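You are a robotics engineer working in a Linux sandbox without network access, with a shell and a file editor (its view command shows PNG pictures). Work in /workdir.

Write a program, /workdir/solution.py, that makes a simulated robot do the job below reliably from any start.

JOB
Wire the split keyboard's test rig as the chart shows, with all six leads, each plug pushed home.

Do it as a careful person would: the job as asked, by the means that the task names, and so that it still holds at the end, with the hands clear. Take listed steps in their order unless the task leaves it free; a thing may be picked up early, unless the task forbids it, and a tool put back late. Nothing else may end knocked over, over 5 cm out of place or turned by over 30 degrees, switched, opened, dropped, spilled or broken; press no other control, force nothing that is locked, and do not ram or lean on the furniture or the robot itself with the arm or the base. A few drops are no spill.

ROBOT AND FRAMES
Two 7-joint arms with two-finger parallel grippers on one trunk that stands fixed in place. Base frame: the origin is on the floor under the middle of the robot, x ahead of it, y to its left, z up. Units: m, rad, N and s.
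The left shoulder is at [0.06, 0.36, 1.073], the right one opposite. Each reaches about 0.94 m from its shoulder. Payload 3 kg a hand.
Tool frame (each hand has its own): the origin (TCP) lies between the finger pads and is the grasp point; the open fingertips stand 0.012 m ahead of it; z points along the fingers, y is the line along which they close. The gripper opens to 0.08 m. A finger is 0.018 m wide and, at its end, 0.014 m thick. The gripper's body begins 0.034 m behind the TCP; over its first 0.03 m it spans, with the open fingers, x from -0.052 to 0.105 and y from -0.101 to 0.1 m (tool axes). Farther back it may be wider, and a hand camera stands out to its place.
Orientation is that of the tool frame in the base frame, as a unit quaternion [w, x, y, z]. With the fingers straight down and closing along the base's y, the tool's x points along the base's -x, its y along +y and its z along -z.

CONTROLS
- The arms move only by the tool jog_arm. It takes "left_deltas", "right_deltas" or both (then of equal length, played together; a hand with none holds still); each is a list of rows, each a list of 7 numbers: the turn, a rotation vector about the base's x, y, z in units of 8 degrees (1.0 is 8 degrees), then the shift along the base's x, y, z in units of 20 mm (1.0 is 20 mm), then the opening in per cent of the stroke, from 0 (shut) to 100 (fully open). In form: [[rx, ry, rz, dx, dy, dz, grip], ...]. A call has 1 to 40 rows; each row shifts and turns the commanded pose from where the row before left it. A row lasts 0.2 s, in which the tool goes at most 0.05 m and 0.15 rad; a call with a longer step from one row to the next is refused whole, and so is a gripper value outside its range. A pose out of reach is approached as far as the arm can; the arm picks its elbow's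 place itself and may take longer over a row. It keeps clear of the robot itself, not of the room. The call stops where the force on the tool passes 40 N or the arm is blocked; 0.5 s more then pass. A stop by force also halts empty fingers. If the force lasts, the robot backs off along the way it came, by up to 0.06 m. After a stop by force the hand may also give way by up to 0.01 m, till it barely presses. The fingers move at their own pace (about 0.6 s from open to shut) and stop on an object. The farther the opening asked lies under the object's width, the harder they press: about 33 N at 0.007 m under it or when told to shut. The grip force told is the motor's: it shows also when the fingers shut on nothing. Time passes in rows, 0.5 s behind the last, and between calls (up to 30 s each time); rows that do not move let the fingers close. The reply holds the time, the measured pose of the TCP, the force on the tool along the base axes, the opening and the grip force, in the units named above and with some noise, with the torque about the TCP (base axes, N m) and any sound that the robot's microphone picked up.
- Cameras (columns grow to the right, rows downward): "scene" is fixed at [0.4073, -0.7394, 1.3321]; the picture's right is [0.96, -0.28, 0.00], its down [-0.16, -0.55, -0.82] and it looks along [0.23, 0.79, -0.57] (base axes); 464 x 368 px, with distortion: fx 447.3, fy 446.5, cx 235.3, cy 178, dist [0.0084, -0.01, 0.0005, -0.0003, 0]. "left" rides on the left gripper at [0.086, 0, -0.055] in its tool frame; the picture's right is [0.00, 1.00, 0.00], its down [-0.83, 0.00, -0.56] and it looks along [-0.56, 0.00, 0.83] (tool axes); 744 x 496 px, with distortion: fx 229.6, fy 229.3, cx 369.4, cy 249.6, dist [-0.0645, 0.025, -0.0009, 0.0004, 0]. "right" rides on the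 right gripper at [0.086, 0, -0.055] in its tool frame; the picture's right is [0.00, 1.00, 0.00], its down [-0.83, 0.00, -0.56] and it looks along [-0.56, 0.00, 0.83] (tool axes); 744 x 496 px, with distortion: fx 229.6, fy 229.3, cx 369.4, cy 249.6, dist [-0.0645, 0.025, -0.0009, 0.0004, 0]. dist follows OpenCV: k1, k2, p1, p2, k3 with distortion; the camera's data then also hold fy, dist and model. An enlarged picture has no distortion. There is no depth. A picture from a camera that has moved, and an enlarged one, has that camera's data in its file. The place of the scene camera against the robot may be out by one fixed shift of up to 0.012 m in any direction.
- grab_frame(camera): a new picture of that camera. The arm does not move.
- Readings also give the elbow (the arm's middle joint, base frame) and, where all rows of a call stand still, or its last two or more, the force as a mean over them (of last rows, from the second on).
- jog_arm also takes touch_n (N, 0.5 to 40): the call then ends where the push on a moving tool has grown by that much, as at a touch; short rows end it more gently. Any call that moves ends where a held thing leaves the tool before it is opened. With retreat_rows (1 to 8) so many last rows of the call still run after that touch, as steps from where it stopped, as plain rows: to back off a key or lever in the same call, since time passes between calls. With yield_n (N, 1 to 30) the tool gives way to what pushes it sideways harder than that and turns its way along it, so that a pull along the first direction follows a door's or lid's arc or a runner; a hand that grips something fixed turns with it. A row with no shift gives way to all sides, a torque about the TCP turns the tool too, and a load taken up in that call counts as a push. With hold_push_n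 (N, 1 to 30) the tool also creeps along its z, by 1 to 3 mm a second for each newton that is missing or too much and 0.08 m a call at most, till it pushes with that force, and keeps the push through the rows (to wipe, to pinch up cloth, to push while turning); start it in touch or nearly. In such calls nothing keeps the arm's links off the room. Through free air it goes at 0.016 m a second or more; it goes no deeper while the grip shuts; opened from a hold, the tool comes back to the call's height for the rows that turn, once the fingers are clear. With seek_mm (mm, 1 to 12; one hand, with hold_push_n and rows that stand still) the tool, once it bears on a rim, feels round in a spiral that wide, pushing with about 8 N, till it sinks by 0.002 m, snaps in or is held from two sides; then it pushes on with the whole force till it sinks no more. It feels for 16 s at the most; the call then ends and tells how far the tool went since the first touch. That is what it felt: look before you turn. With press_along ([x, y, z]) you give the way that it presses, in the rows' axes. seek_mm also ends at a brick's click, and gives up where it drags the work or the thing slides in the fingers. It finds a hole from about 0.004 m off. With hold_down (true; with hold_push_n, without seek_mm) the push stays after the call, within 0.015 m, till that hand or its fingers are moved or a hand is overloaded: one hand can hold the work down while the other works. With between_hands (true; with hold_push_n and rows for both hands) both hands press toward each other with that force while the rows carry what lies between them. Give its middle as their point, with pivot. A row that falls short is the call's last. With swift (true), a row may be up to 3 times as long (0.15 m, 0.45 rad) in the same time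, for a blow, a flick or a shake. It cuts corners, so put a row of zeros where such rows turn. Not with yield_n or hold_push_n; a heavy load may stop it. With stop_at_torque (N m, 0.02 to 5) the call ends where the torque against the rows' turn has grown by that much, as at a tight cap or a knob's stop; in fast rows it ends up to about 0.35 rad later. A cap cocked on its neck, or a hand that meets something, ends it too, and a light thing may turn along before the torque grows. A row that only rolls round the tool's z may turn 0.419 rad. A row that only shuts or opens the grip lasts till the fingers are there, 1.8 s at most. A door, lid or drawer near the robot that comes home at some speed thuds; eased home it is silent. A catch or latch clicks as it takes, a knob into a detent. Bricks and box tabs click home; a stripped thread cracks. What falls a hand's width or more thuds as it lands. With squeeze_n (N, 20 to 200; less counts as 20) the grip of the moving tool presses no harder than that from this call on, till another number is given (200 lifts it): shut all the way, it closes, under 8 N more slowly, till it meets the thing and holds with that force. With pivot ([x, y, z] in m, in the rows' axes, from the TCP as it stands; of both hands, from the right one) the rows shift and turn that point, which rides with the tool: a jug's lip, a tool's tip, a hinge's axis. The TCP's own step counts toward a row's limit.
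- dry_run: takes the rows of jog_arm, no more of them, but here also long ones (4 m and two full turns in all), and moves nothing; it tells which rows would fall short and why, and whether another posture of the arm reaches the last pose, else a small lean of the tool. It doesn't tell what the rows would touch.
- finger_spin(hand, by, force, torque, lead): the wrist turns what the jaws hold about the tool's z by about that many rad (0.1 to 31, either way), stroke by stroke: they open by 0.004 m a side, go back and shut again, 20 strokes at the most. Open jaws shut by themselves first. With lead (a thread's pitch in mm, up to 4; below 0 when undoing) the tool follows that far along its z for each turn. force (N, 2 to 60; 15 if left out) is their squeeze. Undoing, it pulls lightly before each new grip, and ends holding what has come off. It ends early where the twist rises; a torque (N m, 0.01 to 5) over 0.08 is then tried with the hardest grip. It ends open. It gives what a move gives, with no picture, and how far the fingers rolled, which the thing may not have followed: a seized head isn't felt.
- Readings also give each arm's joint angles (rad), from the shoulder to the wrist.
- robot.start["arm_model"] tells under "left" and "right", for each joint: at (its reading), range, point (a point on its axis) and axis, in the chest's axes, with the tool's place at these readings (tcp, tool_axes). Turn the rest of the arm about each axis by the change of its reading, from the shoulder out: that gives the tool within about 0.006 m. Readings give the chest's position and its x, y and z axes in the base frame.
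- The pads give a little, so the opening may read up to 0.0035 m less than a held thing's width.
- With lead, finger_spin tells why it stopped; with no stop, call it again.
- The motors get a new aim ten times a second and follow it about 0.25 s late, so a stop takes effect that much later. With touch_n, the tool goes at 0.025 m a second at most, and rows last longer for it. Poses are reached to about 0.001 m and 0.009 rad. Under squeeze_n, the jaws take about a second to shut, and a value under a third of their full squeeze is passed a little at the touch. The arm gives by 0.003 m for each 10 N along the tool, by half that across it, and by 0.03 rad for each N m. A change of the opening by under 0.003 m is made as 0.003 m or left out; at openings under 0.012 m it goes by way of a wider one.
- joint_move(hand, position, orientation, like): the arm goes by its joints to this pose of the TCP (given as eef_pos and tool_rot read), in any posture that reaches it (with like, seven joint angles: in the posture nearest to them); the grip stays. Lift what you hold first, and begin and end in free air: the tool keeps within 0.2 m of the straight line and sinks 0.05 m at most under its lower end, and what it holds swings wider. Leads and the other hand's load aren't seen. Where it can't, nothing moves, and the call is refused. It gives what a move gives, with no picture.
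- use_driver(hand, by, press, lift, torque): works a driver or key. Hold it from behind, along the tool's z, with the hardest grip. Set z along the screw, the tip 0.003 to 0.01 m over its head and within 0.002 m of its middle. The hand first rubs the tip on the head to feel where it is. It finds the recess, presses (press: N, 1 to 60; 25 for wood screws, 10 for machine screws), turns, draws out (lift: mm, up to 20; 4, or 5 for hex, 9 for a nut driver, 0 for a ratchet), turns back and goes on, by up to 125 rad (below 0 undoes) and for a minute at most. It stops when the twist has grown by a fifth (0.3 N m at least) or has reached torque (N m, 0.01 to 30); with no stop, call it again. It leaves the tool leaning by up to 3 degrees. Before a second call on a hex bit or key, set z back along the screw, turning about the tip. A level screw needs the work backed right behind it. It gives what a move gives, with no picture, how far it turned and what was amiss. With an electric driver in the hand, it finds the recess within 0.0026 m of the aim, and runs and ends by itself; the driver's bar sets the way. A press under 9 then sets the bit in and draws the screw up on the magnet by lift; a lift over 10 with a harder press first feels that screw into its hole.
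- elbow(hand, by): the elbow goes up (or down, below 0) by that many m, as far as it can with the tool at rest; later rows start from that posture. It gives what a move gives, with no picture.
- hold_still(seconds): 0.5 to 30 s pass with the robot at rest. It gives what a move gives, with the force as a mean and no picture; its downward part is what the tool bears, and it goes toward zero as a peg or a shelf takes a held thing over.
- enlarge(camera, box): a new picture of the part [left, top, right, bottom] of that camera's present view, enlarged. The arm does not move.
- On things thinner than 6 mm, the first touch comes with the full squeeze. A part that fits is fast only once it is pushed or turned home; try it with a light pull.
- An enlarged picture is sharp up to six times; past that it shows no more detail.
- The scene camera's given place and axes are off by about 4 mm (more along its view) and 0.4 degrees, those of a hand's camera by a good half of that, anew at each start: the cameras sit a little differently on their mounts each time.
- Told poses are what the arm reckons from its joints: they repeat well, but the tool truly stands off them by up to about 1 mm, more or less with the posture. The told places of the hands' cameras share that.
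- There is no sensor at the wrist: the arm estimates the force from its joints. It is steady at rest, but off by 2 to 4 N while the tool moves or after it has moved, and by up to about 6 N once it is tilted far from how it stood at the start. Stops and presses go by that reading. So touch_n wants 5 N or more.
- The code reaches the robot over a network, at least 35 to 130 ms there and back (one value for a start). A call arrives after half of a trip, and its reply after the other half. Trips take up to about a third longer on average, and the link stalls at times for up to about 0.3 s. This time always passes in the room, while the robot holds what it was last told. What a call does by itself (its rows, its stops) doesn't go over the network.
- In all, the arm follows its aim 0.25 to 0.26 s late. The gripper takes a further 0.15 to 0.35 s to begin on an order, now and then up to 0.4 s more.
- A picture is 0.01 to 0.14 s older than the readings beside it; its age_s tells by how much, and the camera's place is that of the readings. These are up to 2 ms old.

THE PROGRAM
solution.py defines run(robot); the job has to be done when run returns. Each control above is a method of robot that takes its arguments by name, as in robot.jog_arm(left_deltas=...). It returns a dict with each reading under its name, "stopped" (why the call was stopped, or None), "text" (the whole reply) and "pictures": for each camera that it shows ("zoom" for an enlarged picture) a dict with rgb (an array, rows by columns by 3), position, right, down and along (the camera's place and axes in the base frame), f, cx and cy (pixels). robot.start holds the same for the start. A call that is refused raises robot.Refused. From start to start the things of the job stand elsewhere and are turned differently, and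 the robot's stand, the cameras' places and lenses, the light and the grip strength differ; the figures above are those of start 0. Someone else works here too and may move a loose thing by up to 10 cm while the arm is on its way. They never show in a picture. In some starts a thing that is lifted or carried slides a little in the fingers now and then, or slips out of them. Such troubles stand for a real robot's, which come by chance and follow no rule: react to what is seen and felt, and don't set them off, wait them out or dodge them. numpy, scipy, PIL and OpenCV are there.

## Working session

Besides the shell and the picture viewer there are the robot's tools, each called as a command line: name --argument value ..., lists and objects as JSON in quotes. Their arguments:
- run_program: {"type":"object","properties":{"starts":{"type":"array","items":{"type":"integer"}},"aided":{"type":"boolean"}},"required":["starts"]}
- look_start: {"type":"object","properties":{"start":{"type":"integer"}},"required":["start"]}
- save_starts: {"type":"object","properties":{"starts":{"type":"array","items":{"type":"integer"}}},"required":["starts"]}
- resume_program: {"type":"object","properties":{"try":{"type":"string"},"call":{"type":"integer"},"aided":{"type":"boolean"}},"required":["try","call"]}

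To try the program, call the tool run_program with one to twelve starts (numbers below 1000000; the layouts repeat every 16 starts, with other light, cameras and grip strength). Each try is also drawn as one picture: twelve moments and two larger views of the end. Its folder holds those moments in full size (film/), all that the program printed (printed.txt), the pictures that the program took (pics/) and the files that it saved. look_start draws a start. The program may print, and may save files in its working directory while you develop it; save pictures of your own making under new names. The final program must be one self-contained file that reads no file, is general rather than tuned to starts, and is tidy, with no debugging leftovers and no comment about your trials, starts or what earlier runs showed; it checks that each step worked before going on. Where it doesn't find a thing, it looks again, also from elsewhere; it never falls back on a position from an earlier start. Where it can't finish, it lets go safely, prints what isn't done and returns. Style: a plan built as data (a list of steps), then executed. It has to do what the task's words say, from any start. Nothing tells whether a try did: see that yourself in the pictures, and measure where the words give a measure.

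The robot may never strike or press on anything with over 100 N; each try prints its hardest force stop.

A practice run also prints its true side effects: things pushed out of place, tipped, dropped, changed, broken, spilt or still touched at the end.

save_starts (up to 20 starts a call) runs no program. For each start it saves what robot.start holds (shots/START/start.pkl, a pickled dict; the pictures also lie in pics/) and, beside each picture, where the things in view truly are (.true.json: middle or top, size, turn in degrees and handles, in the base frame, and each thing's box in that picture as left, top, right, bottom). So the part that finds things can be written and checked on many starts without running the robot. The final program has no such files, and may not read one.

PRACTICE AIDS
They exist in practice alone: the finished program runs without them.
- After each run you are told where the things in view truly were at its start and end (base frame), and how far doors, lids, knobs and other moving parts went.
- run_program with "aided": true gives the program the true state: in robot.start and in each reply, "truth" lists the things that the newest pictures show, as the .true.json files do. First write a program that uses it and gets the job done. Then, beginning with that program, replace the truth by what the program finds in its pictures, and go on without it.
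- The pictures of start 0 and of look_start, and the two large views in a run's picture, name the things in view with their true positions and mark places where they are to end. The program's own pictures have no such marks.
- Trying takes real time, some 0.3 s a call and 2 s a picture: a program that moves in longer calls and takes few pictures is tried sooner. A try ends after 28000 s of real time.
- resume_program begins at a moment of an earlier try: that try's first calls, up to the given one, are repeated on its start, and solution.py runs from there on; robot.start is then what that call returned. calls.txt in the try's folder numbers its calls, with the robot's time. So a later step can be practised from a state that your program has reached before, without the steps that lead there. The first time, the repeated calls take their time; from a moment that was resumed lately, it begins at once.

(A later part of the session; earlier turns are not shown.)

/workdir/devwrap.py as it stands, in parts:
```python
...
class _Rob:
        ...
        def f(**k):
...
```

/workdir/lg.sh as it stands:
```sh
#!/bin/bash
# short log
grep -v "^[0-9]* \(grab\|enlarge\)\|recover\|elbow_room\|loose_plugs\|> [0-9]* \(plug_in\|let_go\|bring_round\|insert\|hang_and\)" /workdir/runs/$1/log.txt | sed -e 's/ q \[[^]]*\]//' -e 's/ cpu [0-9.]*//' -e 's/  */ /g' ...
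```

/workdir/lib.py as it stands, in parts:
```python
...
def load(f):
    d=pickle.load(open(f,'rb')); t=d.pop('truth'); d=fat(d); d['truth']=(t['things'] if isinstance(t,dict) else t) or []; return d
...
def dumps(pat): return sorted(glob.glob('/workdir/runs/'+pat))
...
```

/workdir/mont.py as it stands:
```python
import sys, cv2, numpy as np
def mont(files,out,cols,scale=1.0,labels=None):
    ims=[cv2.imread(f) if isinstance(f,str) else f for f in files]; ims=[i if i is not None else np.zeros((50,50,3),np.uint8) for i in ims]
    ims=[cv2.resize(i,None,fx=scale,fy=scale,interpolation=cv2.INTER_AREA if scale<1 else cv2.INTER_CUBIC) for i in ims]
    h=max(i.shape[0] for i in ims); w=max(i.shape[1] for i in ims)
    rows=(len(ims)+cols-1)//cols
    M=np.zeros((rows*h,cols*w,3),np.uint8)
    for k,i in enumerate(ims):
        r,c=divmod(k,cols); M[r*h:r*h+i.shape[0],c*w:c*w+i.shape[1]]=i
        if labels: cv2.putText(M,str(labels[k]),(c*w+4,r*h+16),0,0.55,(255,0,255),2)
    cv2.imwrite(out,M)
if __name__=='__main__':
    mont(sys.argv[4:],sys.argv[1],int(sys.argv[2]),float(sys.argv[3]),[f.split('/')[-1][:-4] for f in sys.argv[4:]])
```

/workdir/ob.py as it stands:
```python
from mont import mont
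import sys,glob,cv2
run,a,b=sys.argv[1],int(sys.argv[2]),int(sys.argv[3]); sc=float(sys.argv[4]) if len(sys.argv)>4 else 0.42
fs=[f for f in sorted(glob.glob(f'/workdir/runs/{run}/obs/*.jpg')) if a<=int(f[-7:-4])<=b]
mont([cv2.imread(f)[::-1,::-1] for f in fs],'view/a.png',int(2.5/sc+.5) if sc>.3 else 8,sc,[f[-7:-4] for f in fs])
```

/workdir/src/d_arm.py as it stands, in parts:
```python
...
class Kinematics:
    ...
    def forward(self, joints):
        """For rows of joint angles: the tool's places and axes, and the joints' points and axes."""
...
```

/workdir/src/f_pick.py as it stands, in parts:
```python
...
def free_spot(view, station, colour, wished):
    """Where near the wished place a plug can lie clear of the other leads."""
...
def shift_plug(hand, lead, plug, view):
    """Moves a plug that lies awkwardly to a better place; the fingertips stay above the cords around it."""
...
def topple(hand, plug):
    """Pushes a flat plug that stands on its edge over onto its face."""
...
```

View /workdir/view/a.png

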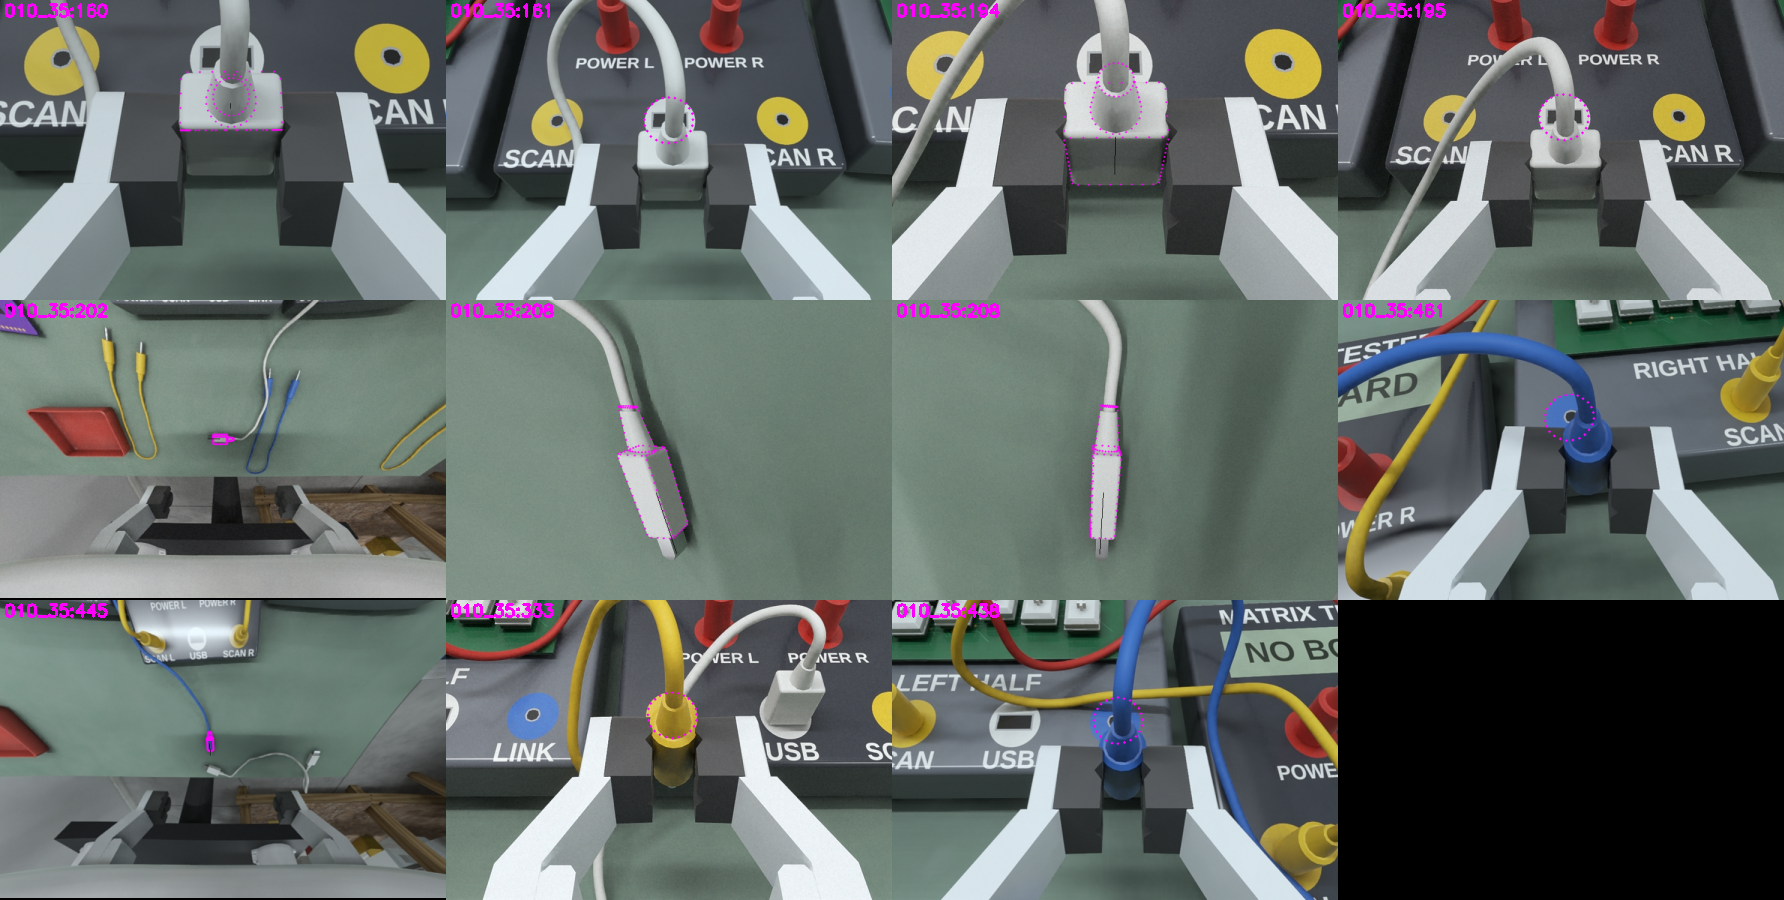

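```bash
cd /workdir && grep "^\(45[6-9]\|46[0-4]\|49[89]\|50[0-6]\) t" runs/010_start35/log.txt | sed -e 's/  */ /g' | cut -c1-190;  python ob.py 010_start35 456 464 0.6
```

```text
456 t884 jog_a r 9 [0.6705, -0.1179, 0.8806] z [-0.27 -0.01 -0.96] gap 0.0099 F [0.1, 0.7, -1.2] q [-0.07 0.78 0.55 1.5 -0.3 1.22 -2.63] 
457 t889 joint r 0 [0.6708, -0.1181, 0.8805] z [ 0.95 -0.17 -0.26] gap 0.0099 F [-0.5, -0.9, 0.7] q [ 0.9 0.57 -0.41 2.08 -2.21 0.78 -0.28] 
458 t891 jog_a r 10 [0.7541, -0.2083, 0.8398] z [ 0.95 -0.17 -0.25] gap 0.0099 F [-0.6, 0.4, 1.2] q [ 0.68 0.77 -0.42 1.86 -2.45 0.7 -0.11] 
462 t895 jog_a r 8 [0.7901, -0.2068, 0.8221] z [ 0.95 -0.16 -0.26] gap 0.0099 F [-4.6, -0.4, 13.5] q [ 0.62 0.88 -0.39 1.69 -2.44 0.65 -0.11] 
463 t912 jog_a r 3 [0.7937, -0.2055, 0.8213] z [ 0.94 -0.23 -0.26] gap 0.0099 F [-2.8, -0.6, 10.8] q [ 0.62 0.9 -0.39 1.66 -2.3 0.65 -0.21] the right tool went since the first touch: [0.0034
464 t913 jog_a r 2 [0.7934, -0.2064, 0.829] z [ 0.94 -0.23 -0.25] gap 0.0099 F [-0.4, 0.8, 1.1] q [ 0.63 0.88 -0.4 1.68 -2.3 0.66 -0.22] 
498 t994 jog_a r 8 [0.6702, -0.1605, 0.8812] z [-0.19 0.15 -0.97] gap 0.0097 F [0.4, 0.9, -0.9] q [ 0.25 0.58 0.02 1.72 0.21 1. -2.34] 
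499 t999 joint r 0 [0.6708, -0.1604, 0.8807] z [ 0.95 -0.17 -0.25] gap 0.0097 F [-0.2, 0.1, 0.6] q [ 0.86 0.54 -0.43 2.14 -2.32 0.8 -0.21] 
500 t1001 jog_a r 8 [0.7547, -0.2089, 0.8395] z [ 0.95 -0.17 -0.25] gap 0.0097 F [0.2, -0.5, 0.8] q [ 0.69 0.78 -0.43 1.86 -2.45 0.7 -0.1 ] 
504 t1005 jog_a r 8 [0.7896, -0.2086, 0.8236] z [ 0.97 -0.06 -0.22] gap 0.0097 F [-1.8, 0.4, 13.9] q [ 0.62 0.88 -0.4 1.72 -2.63 0.7 0.03] 
505 t1024 jog_a r 3 [0.791, -0.2091, 0.8136] z [ 0.95 -0.02 -0.31] gap 0.0097 F [0.0, 1.7, 18.8] q [ 0.53 0.87 -0.33 1.67 -2.72 0.59 0.14] the right tool went since the first touch: [0.0014,
506 t1026 jog_a r 4 [0.7883, -0.2103, 0.823] z [ 0.95 -0.03 -0.3 ] gap 0.0097 F [0.7, 0.1, -0.5] q [ 0.55 0.85 -0.35 1.7 -2.7 0.6 0.1 ] 
```

View /workdir/view/a.png

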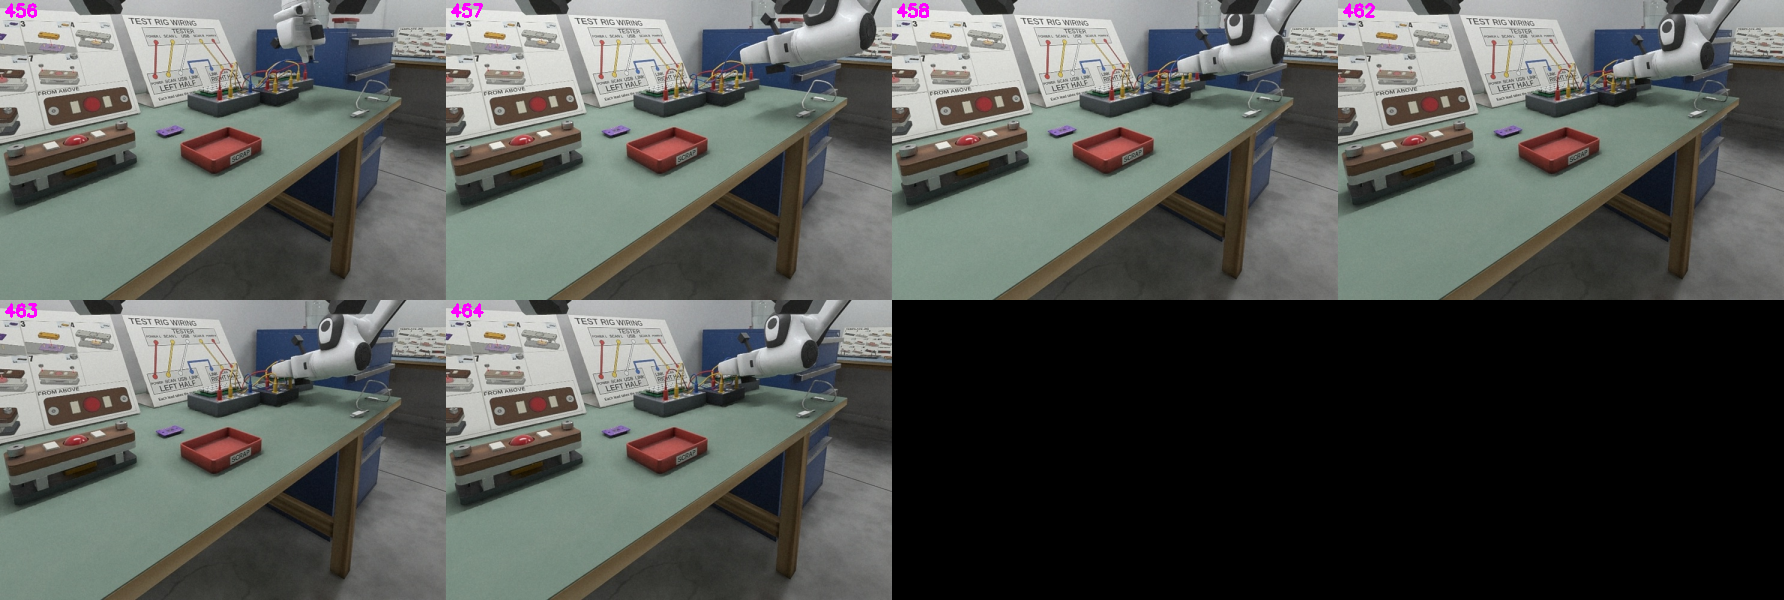

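```bash
cd /workdir && grep "> 46[01] \|> 43[78] \|> 41[01] " runs/010_start35/log.txt | cut -c1-200; python - <<'E'
from lib import *
d=load(dumps('010_start35/dump/*survey*')[0]); 
for k,v in d['after'][0].sockets.items(): print(k,v,end='; ')
ims=[cv2.imread(f'runs/010_start35/obs/{n}.jpg')[::-1,::-1][40:260,330:700] for n in (458,462,463,505)]
ims=[cv2.resize(i,None,fx=2,fy=2,interpolation=cv2.INTER_CUBIC) for i in ims]
ims+= [load(f)['views'][0].rgb[:440,:,::-1] for f in dumps('010_start35/dump/46[08]*')]
mont(ims,'view/a.png',2,1)
E
ls runs/010_start35/film
```

```text
  > 410 sight_socket [right held([-3.2746  0.2943 10.0301] ang 75.2 q0.75) right SCAN] -> [ 0.794  -0.281   0.7808] cpu 0.0
  > 437 sight_held [right held([-2.4261  0.0496 13.706 ] ang 71.7 q0.66)] -> None cpu 0.7
  > 438 sight_socket [right held([-2.4261  0.0496 13.706 ] ang 71.7 q0.66) left LINK] -> [ 0.7905 -0.0104  0.7808] cpu 0.0
  > 460 sight_held [right held([-3.2974  0.4814 10.5185] ang 75.8 q0.71)] -> None cpu 0.6
  > 461 sight_socket [right held([-3.2974  0.4814 10.5185] ang 75.8 q0.71) right LINK] -> [ 0.799  -0.2099  0.7808] cpu 0.0
left POWER [0.7906 0.1104 0.7808]; tester POWER L [ 0.8319 -0.0858  0.7808]; tester POWER R [ 0.8318 -0.1333  0.7808]; right POWER [ 0.7909 -0.3253  0.7808]; left SCAN [0.7906 0.0708 0.7808]; tester SCAN L [ 0.7904 -0.065   0.7808]; tester SCAN R [ 0.7903 -0.1541  0.7808]; right SCAN [ 0.794  -0.281   0.7808]; left USB [0.7908 0.0292 0.7808]; tester USB [ 0.7906 -0.1095  0.7808]; left LINK [ 0.7905 -0.0104  0.7808]; right LINK [ 0.799  -0.2099  0.7808]; 00_0s.png
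01_39s.png
02_89s.png
03_132s.png
04_187s.png
05_263s.png
06_412s.png
07_569s.png
08_706s.png
09_830s.png
10_1039s.png
11_1185s.png
```

View /workdir/view/a.png

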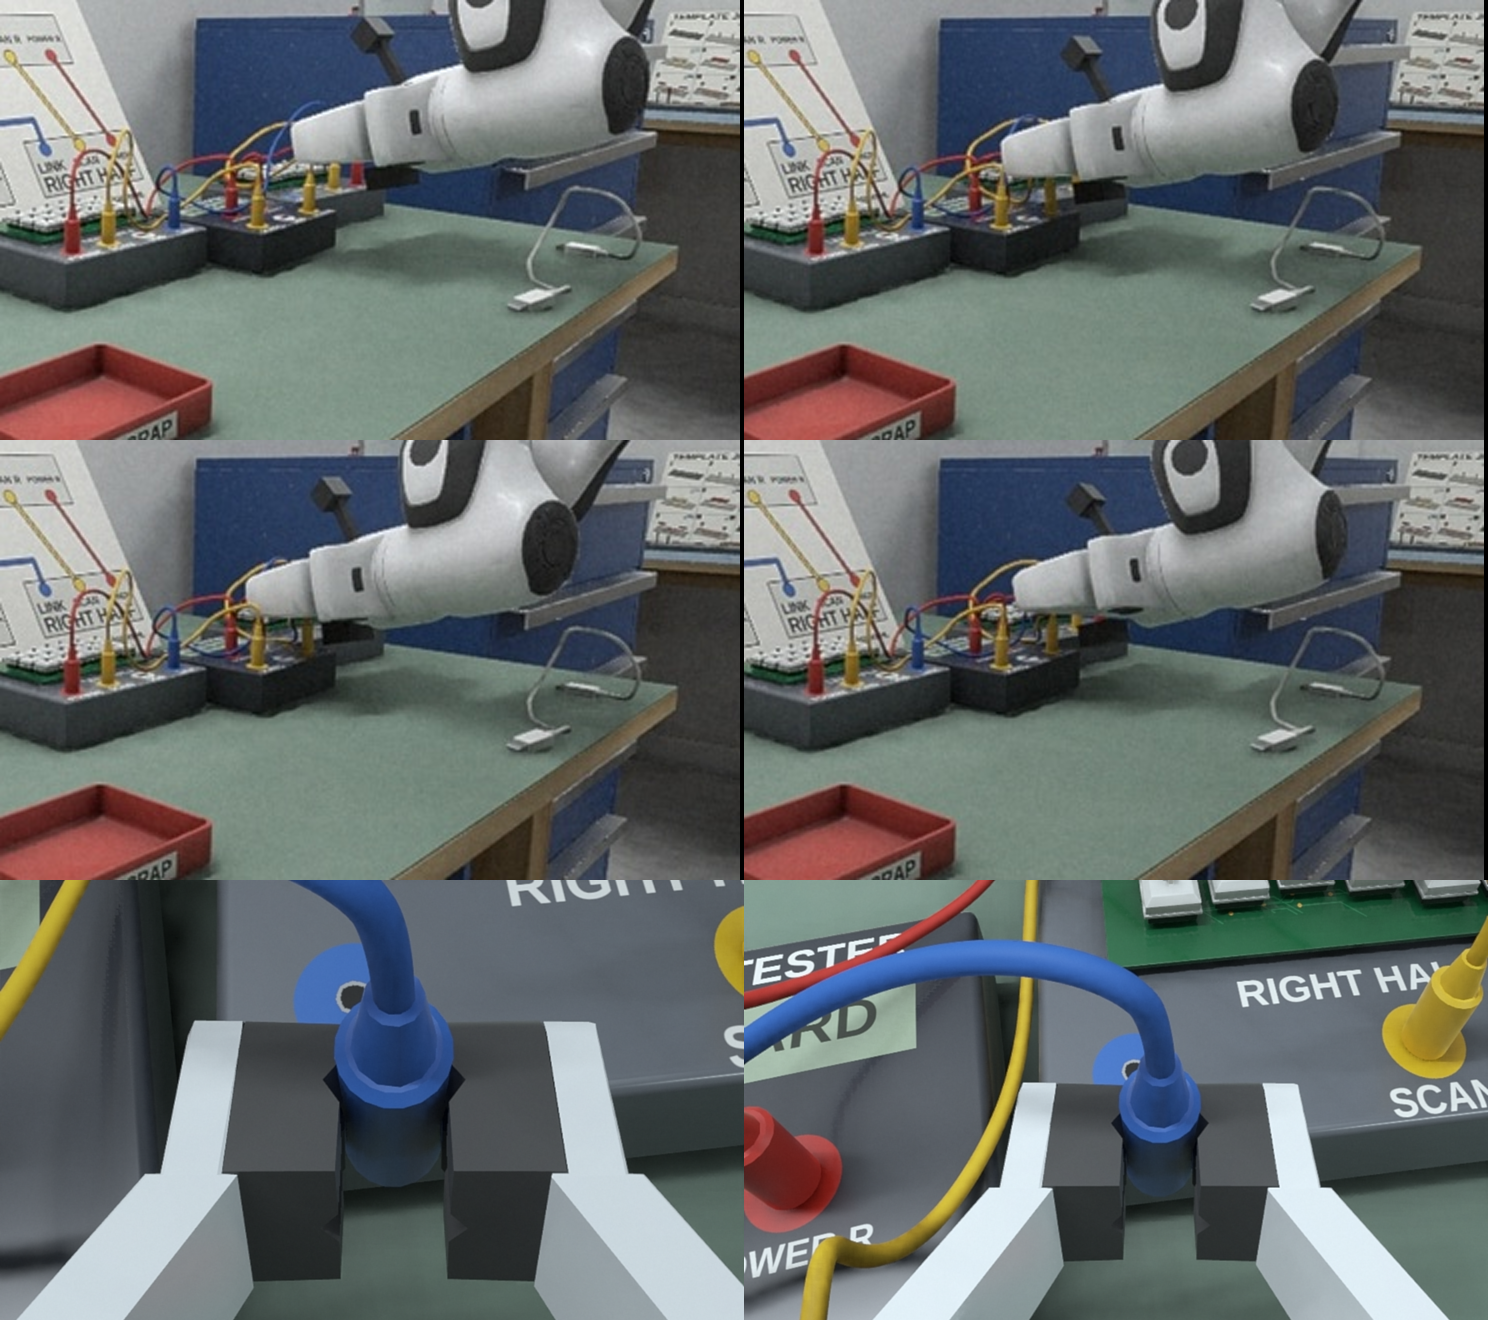

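```bash
cd /workdir && grep "snap\|first touch" runs/010_start35/log.txt | sed -e 's/  */ /g' -e 's/STOP.*went//' -e 's/the [a-z]* tool went since the first touch//' | cut -c1-170; python - <<'E'
from lib import *
st=pickle.load(open('shots/3/start.pkl','rb'))
K=Kinematics(st,'right')
for q in ([0.68,0.77,-0.42,1.86,-2.45,0.7,-0.11],[0.62,0.88,-0.39,1.69,-2.44,0.65,-0.11],[0.62,0.9,-0.39,1.66,-2.3,0.65,-0.21],[0.62,0.88,-0.4,1.72,-2.63,0.7,0.03],[0.53,0.87,-0.33,1.67,-2.72,0.59,0.14]):
    p,t,P,A=K.forward(np.array([q])); print(p[0],'y',t[0][:,1],'elbow',P[0,3],'wrist',P[0,5])
E
```

```text
59 t109 jog_a r 3 [0.8225, -0.0847, 0.7984] z [ 0.93 -0. -0.37] gap 0.0108 F [1.2, 0.6, 3.8] q [ 0.37 1.04 0. 1.34 -2.4 0.52 -0.53]  since the first touch: [-0.0005, -0.0
82 t147 jog_a r 3 [0.7814, 0.1131, 0.798] z [ 0.98 0. -0.21] gap 0.0106 F [-2.2, -1.5, 3.5] q [ 0.64 1.27 0.04 1. -2.12 0.78 -0.75]  since the first touch: [-0.0006, 0.00
111 t204 jog_a r 3 [0.8225, -0.1325, 0.7991] z [ 0.91 0. -0.41] gap 0.0108 F [-2.4, 0.2, 4.9] q [ 0.32 0.99 -0.03 1.39 -2.49 0.46 -0.45]  since the first touch: [0.0002, 
135 t247 jog_a r 3 [0.7837, -0.3247, 0.7991] z [ 0.93 -0.28 -0.25] gap 0.0106 F [-1.3, 0.4, 5.8] q [ 0.75 1.03 -0.7 1.73 -2.47 0.58 0.18]  since the first touch: [-0.0004
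163 t311 jog_a r 3 [0.781, -0.098, 0.8089] z [ 0.81 -0. -0.59] gap 0.015 F [-8.8, 0.0, 8.4] q [ 0.6 0.96 -0.37 1.43 -2.08 0.14 -0.59] : [0.0019, 0.01, 0.0]
197 t388 jog_a l 3 [0.7805, -0.1103, 0.7992] z [ 0.96 0.01 -0.29] gap 0.015 F [1.6, -2.6, 2.4] q [ 0.59 1.25 0.1 1.02 -2.06 0.73 -0.86]  since the first touch: [-0.0006, 
335 t661 jog_a l 3 [0.78, -0.0655, 0.8022] z [ 0.98 0.01 -0.19] gap 0.0095 F [1.7, -1.0, 2.9] q [ 0.57 1.15 0.07 1.22 -2.26 0.83 -0.64]  since the first touch: [-0.0002, 
336 t663 jog_a l 8 [0.7816, -0.0655, 0.7972] z [ 0.99 0.01 -0.17] gap 0.0095 F [-7.6, 5.0, 30.2] q [ 0.58 1.18 0.07 1.2 -2.27 0.86 -0.62] heard: snap
359 t702 jog_a l 3 [0.7807, 0.0721, 0.7988] z [ 0.99 0. -0.14] gap 0.0095 F [1.5, -2.3, 3.4] q [ 0.74 1.01 -0.33 1.55 -2.42 0.78 -0.15]  since the first touch: [-0.0005, 
388 t761 jog_a r 3 [0.7801, -0.1528, 0.7976] z [ 0.95 -0.1 -0.3 ] gap 0.0093 F [0.7, -2.0, 4.8] q [ 0.35 0.88 -0.01 1.67 -2.48 0.75 -0.36]  since the first touch: [-0.000
412 t805 jog_a r 3 [0.786, -0.2795, 0.7984] z [ 0.93 -0.28 -0.23] gap 0.0095 F [-4.6, 0.9, 3.3] q [ 0.59 0.93 -0.44 1.73 -2.39 0.72 -0.08]  since the first touch: [0.0001
440 t862 jog_a r 3 [0.7769, -0.0074, 0.7999] z [ 0.96 -0.06 -0.28] gap 0.0091 F [1.6, 0.6, 3.2] q [ 0.48 1.02 0.07 1.43 -2.26 0.79 -0.6 ]  since the first touch: [-0.0009
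463 t912 jog_a r 3 [0.7937, -0.2055, 0.8213] z [ 0.94 -0.23 -0.26] gap 0.0099 F [-2.8, -0.6, 10.8] q [ 0.62 0.9 -0.39 1.66 -2.3 0.65 -0.21] : [0.0034, 0.0015, -0.0007]
470 t936 jog_a r 3 [0.7929, -0.2101, 0.8222] z [ 0.96 -0.12 -0.25] gap 0.0099 F [-1.9, 1.1, 9.8] q [ 0.59 0.88 -0.37 1.69 -2.53 0.65 -0.08] : [0.0026, -0.0025, 0.0008]
477 t959 jog_a r 3 [0.7947, -0.2071, 0.822] z [ 0.95 -0.15 -0.26] gap 0.0099 F [-2.9, 1.5, 8.9] q [ 0.58 0.88 -0.36 1.67 -2.47 0.65 -0.13] : [0.0041, 0.0005, 0.0009]
505 t1024 jog_a r 3 [0.791, -0.2091, 0.8136] z [ 0.95 -0.02 -0.31] gap 0.0097 F [0.0, 1.7, 18.8] q [ 0.53 0.87 -0.33 1.67 -2.72 0.59 0.14] : [0.0014, -0.0004, -0.0099]
535 t1102 jog_a r 3 [0.7915, -0.2029, 0.8229] z [ 0.96 -0.12 -0.24] gap 0.0097 F [-0.4, -1.2, 9.0] q [ 0.62 0.88 -0.4 1.69 -2.51 0.66 -0.07] : [0.001, 0.0047, 0.001]
542 t1129 jog_a r 3 [0.7874, -0.2126, 0.8227] z [ 0.96 -0.14 -0.24] gap 0.0097 F [2.9, 1.6, 7.9] q [ 0.61 0.87 -0.38 1.72 -2.5 0.67 -0.08] : [-0.0026, -0.004, 0.0007]
549 t1155 jog_a r 3 [0.7859, -0.2101, 0.8231] z [ 0.96 -0.17 -0.23] gap 0.0097 F [4.5, 1.9, 8.1] q [ 0.61 0.87 -0.37 1.72 -2.44 0.7 -0.12] : [-0.0041, -0.0025, 0.0013]
[ 0.7547 -0.212   0.8392] y [-0.177  -0.9842  0.0017] elbow [ 0.2943 -0.2138  1.2472] wrist [ 0.5779 -0.1899  0.9764]
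[ 0.7902 -0.204   0.8223] y [-0.1697 -0.9852 -0.0237] elbow [ 0.3161 -0.2157  1.2153] wrist [ 0.6128 -0.1866  0.9596]
[ 0.7946 -0.206   0.8201] y [-0.2428 -0.97   -0.0141] elbow [ 0.3184 -0.2141  1.2095] wrist [ 0.6175 -0.1827  0.9568]
[ 0.7899 -0.2084  0.8215] y [-0.0711 -0.9972 -0.0242] elbow [ 0.3164 -0.2164  1.2156] wrist [ 0.6077 -0.1961  0.9529]
[ 0.7941 -0.2103  0.8161] y [-0.0671 -0.9879 -0.14  ] elbow [ 0.3254 -0.2355  1.2169] wrist [ 0.6238 -0.2072  0.9631]
```

```bash
cd /workdir && cat > ob.py <<'E'
from mont import mont
import sys,glob,cv2
# ob.py scale cols x0,y0,x1,y1 run:a-b ...
sc=float(sys.argv[1]); cols=int(sys.argv[2]); x0,y0,x1,y1=map(int,sys.argv[3].split(',')); fs=[]
for s in sys.argv[4:]:
    run,r=s.split(':'); a,b=map(int,r.split('-')); run=run.replace('_','_start')
    fs+=[f for f in sorted(glob.glob(f'/workdir/runs/{run}/obs/*.jpg')) if a<=int(f[-7:-4])<=b]
mont([cv2.imread(f)[::-1,::-1][y0:y1,x0:x1] for f in fs],'view/a.png',cols,sc,[f.split('/')[-3][-2:]+':'+f[-7:-4] for f in fs])
E
python ob.py 0.62 5 100,0,744,400 010_35:155-159 010_35:186-193 010_35:197-199
```

```text
(no output)
```

View /workdir/view/a.png

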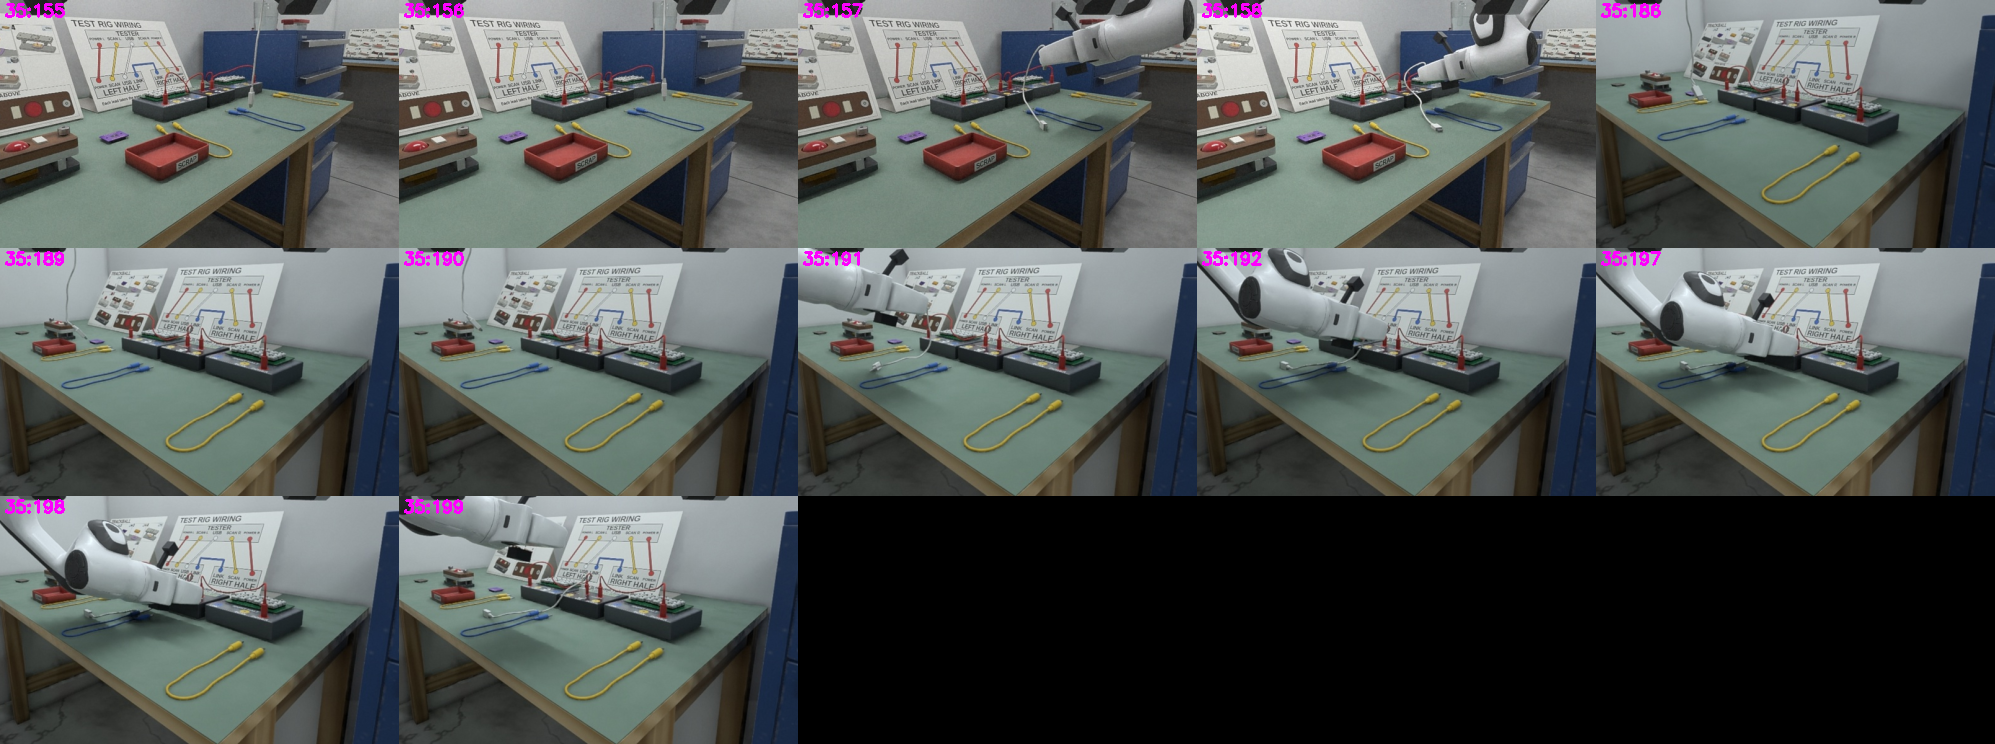

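```bash
cd /workdir && cat > sl.sh <<'E'
#!/bin/bash
/workdir/lg.sh $1 $2 $3 260 | grep "==\|!!\|STOP\|went\|heard\|examine\|sight_held\|REFUS\|shift_\|topple\|free_spot${4:+\|$4}" | sed -e 's/examine \[.*\] ->/examine/' -e 's/ F \[[^]]*\]//' -e 's/free_spot.*->/spot/' -e 's/sight_held \[[a-z]* held//' -e 's/shift_plug.*/shift/' -e 's/topple.*/topple/' -e 's/jog_a //' -e 's/ \.\]$//' -e 's/\] -> None//' -e 's/ z \[[^]]*\]//' -e 's/plug_in \[\. //' | awk '!/!! plug_in/' | cut -c1-130
E
chmod +x sl.sh; ./sl.sh 010_start34 30 345; echo; ./sl.sh 010_start44 30 125; grep -h "^\(4[6-9]\|5[0-9]\|6[0-2]\) t" runs/010_start34/log.txt | sed 's/  */ /g' | cut -c1-170 | tail -8
```

```text
== 36 red tester POWER L]
 > 48 examine [<red [0.7019 0.1387 0.746 ] az3 p0.7 r0 q0.79>
 > 55 spot [0.5854 0.1422 0.7413]
 > 61 ([-5.6922 -0.0158 12.7343] ang 67.5 q0.80)
64 t133 l 3 [0.8284, 0.0137, 0.8053] gap 0.0105 went: [0.0055, -0.0001, -0.0039]
 !! insert the left arm fell short: None
== 74 red tester POWER L]
 > 83 examine [<red [0.6999 0.0067 0.75 ] az166 p22.7 r0 q0.78>
86 t172 l 9 [0.7002, 0.0063, 0.7633] gap 0.0205 STOP: touch
 !! close_on the fingers came down on something
 !! shift
 > 86 shift
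== 88 red tester POWER L]
 > 98 examine [<red [0.7004 0.0064 0.7506] az165 p23.9 r0 q0.78>
101 t198 l 9 [0.6998, 0.0056, 0.7631] gap 0.0197 STOP: touch
 !! close_on the fingers came down on something
 !! shift
 > 101 shift
== 103 red left POWER]
 > 113 examine [<red [0.7 0.0065 0.7502] az166 p23.3 r0 q0.78>
116 t223 l 9 [0.7002, 0.0053, 0.7633] gap 0.0194 STOP: touch
 !! close_on the fingers came down on something
 !! shift
 > 116 shift
== 118 red left POWER]
 > 128 examine [<red [0.6999 0.0068 0.7497] az165 p22.7 r0 q0.79>
 !! close_on the fingers came down on something
 !! shift
 > 131 shift
== 133 red left POWER]
 > 143 examine [<red [0.6999 0.0068 0.7499] az166 p22.6 r0 q0.78>
146 t276 l 9 [0.7, 0.0064, 0.7632] gap 0.02 STOP: touch
 !! close_on the fingers came down on something
 !! shift
 > 146 shift
== 148 red tester POWER R]
 > 158 examine [<red [ 0.6214 -0.1035 0.7465] az-4 p-0.3 r0 q0.83>
 > 162 spot [ 0.7034 -0.1289 0.7413]
 > 168 shift
 > 177 examine [<red [ 0.7039 -0.1262 0.7474] az-0 p1.7 r0 q0.82>
 > 184 spot [ 0.5834 -0.1401 0.7413]
 > 190 ([-4.6682 -0.4606 10.6088] ang 66.0 q0.81)
193 t358 r 3 [0.8245, -0.0347, 0.8011] gap 0.0108 STOP: sank went: [-0.0004, 0.0001, -0.0077] heard: snap
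== 195 red right POWER]
 > 204 examine [<red [ 0.6031 -0.1525 0.7462] az-161 p-2.9 r0 q0.80>
 > 208 spot [ 0.5974 -0.1345 0.7413]
 > 214 shift
 > 223 examine [<red [ 0.6004 -0.1328 0.7471] az-164 p-2.6 r0 q0.81>
 > 227 spot [ 0.5954 -0.1191 0.7413]
 > 233 shift
 > 242 examine [<red [ 0.5955 -0.1193 0.7456] az-163 p-1.0 r0 q0.81>
 > 246 spot [ 0.5974 -0.1171 0.7413]
 > 252 shift
 > 261 examine [<red [ 0.5976 -0.1162 0.7462] az-162 p-2.1 r0 q0.81>
 > 270 ([ 0.2611 -0.4383 6.4571] ang 72.5 q0.73)
273 t469 r 3 [0.783, -0.2261, 0.7994] gap 0.0108 STOP: sank went: [-0.0018, -0.0002, -0.0091] heard: snap
== 275 white tester USB]
 !! examine the plug is no longer where it was seen
 > 285 examine None
== 285 white tester USB]
 > 294 examine [<white [ 0.6927 -0.0478 0.7455] az32 p1.3 r-2 q0.54>
 > 301 spot [0.5894 0.1201 0.7413]
 > 307 ([-2.6274 -0.6617 16.7588] ang 52.9 q0.64)
310 t536 r 3 [0.7705, -0.009, 0.8033] gap 0.0151 STOP: sank went: [-0.0092, 0.0021, -0.006]
 !! insert the right arm fell short: None
 !! lay_down the right arm has no clear way
== 315 white tester USB]
316 t550 joint r 0 [0.3699, -0.5002, 0.9701] gap 0.0251 heard: thud
 > 326 examine [<white [0.5806 0.0952 0.7439] az122 p-0.4 r-3 q0.74>
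 > 333 spot [0.5894 0.1221 0.7413]
 > 339 ([-2.4461 -0.3624 14.9902] ang 54.4 q0.73)
342 t613 l 3 [0.7807, -0.0169, 0.8092] gap 0.0151 went: [0.0004, -0.006, -0.0015]

== 34 red tester POWER L]
 > 43 examine [<red [0.6808 0.0538 0.7468] az-9 p0.6 r0 q0.84>
 > 50 spot [0.521 0.0307 0.7417]
 > 56 ([-2.8513 -0.4045 10.5937] ang 64.0 q0.83)
59 t121 r 3 [0.7759, -0.087, 0.8049] gap 0.0106 STOP: sank went: [0.0017, -0.0009, -0.0035]
 !! insert the right arm fell short: None
65 t136 r 9 [0.6522, -0.0877, 0.7749] gap 0.011 STOP: touch
== 67 red tester POWER L]
 !! examine the plug could not be measured
 > 77 examine None
== 77 red tester POWER L]
 !! examine the plug could not be measured
 > 86 examine None
== 86 red left POWER]
 > 95 examine [<red [ 0.6574 -0.084 0.7514] az174 p23.6 r0 q0.72>
 !! close_on the fingers came down on something
 !! shift
 > 98 shift
== 100 red left POWER]
 > 109 examine [<red [ 0.6571 -0.0834 0.751 ] az175 p24.5 r0 q0.73>
 !! close_on the fingers came down on something
 !! shift
 > 112 shift
== 114 red left POWER]
 > 123 examine [<red [ 0.6573 -0.083 0.751 ] az174 p24.7 r0 q0.73>
50 t85 jog_a l 3 [0.6934, 0.1385, 0.7723] z [ 0.44 0.02 -0.9 ] gap 0.0302 F [0.3, 2.7, -1.7] q [ 0.68 0.8 -0.32 1.97 0.02 0. 0.52] 
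51 t88 jog_a l 9 [0.6936, 0.1384, 0.7549] z [ 0.44 0.02 -0.9 ] gap 0.0302 F [-1.7, 0.9, 2.4] q [ 0.67 0.84 -0.31 1.94 0.02 -0.02 0.53] 
52 t89 jog_a l 1 [0.6932, 0.1379, 0.7549] z [ 0.44 0.02 -0.9 ] gap 0.0105 F [-1.7, -0.1, 3.2] q [ 0.67 0.84 -0.31 1.94 0.02 -0.02 0.53] 
53 t93 jog_a l 19 [0.5913, 0.1445, 1.1574] z [ 0.44 0.03 -0.9 ] gap 0.0105 F [0.3, 1.1, -2.4] q [ 1.15 -0.22 -0.68 2.16 -0.5 0.8 0.79] 
56 t100 joint l 0 [0.5228, 0.1513, 1.1597] z [-0.17 0. -0.99] gap 0.0105 F [-2.1, -0.9, -1.4] q [ 0.41 -0.07 -0.01 1.89 0.07 1.48 -2.76] 
57 t104 joint l 0 [0.5225, 0.1516, 1.1389] z [ 0.89 0. -0.45] gap 0.0105 F [3.5, 0.7, -3.0] q [ 0.42 -0.41 -0.01 2.55 -1.74 0.37 -1.2 ] 
58 t109 jog_a l 22 [0.6475, 0.0868, 0.8902] z [ 0.89 0. -0.46] gap 0.0105 F [2.5, 1.2, -1.5] q [ 0.46 0.44 0.03 2.09 -2.32 0.61 -0.5 ] 
59 t111 jog_a l 11 [0.7894, 0.0141, 0.8347] z [ 0.89 -0. -0.45] gap 0.0105 F [2.8, 0.4, -1.1] q [ 0.46 0.95 -0. 1.38 -2.1 0.47 -0.77] 
```

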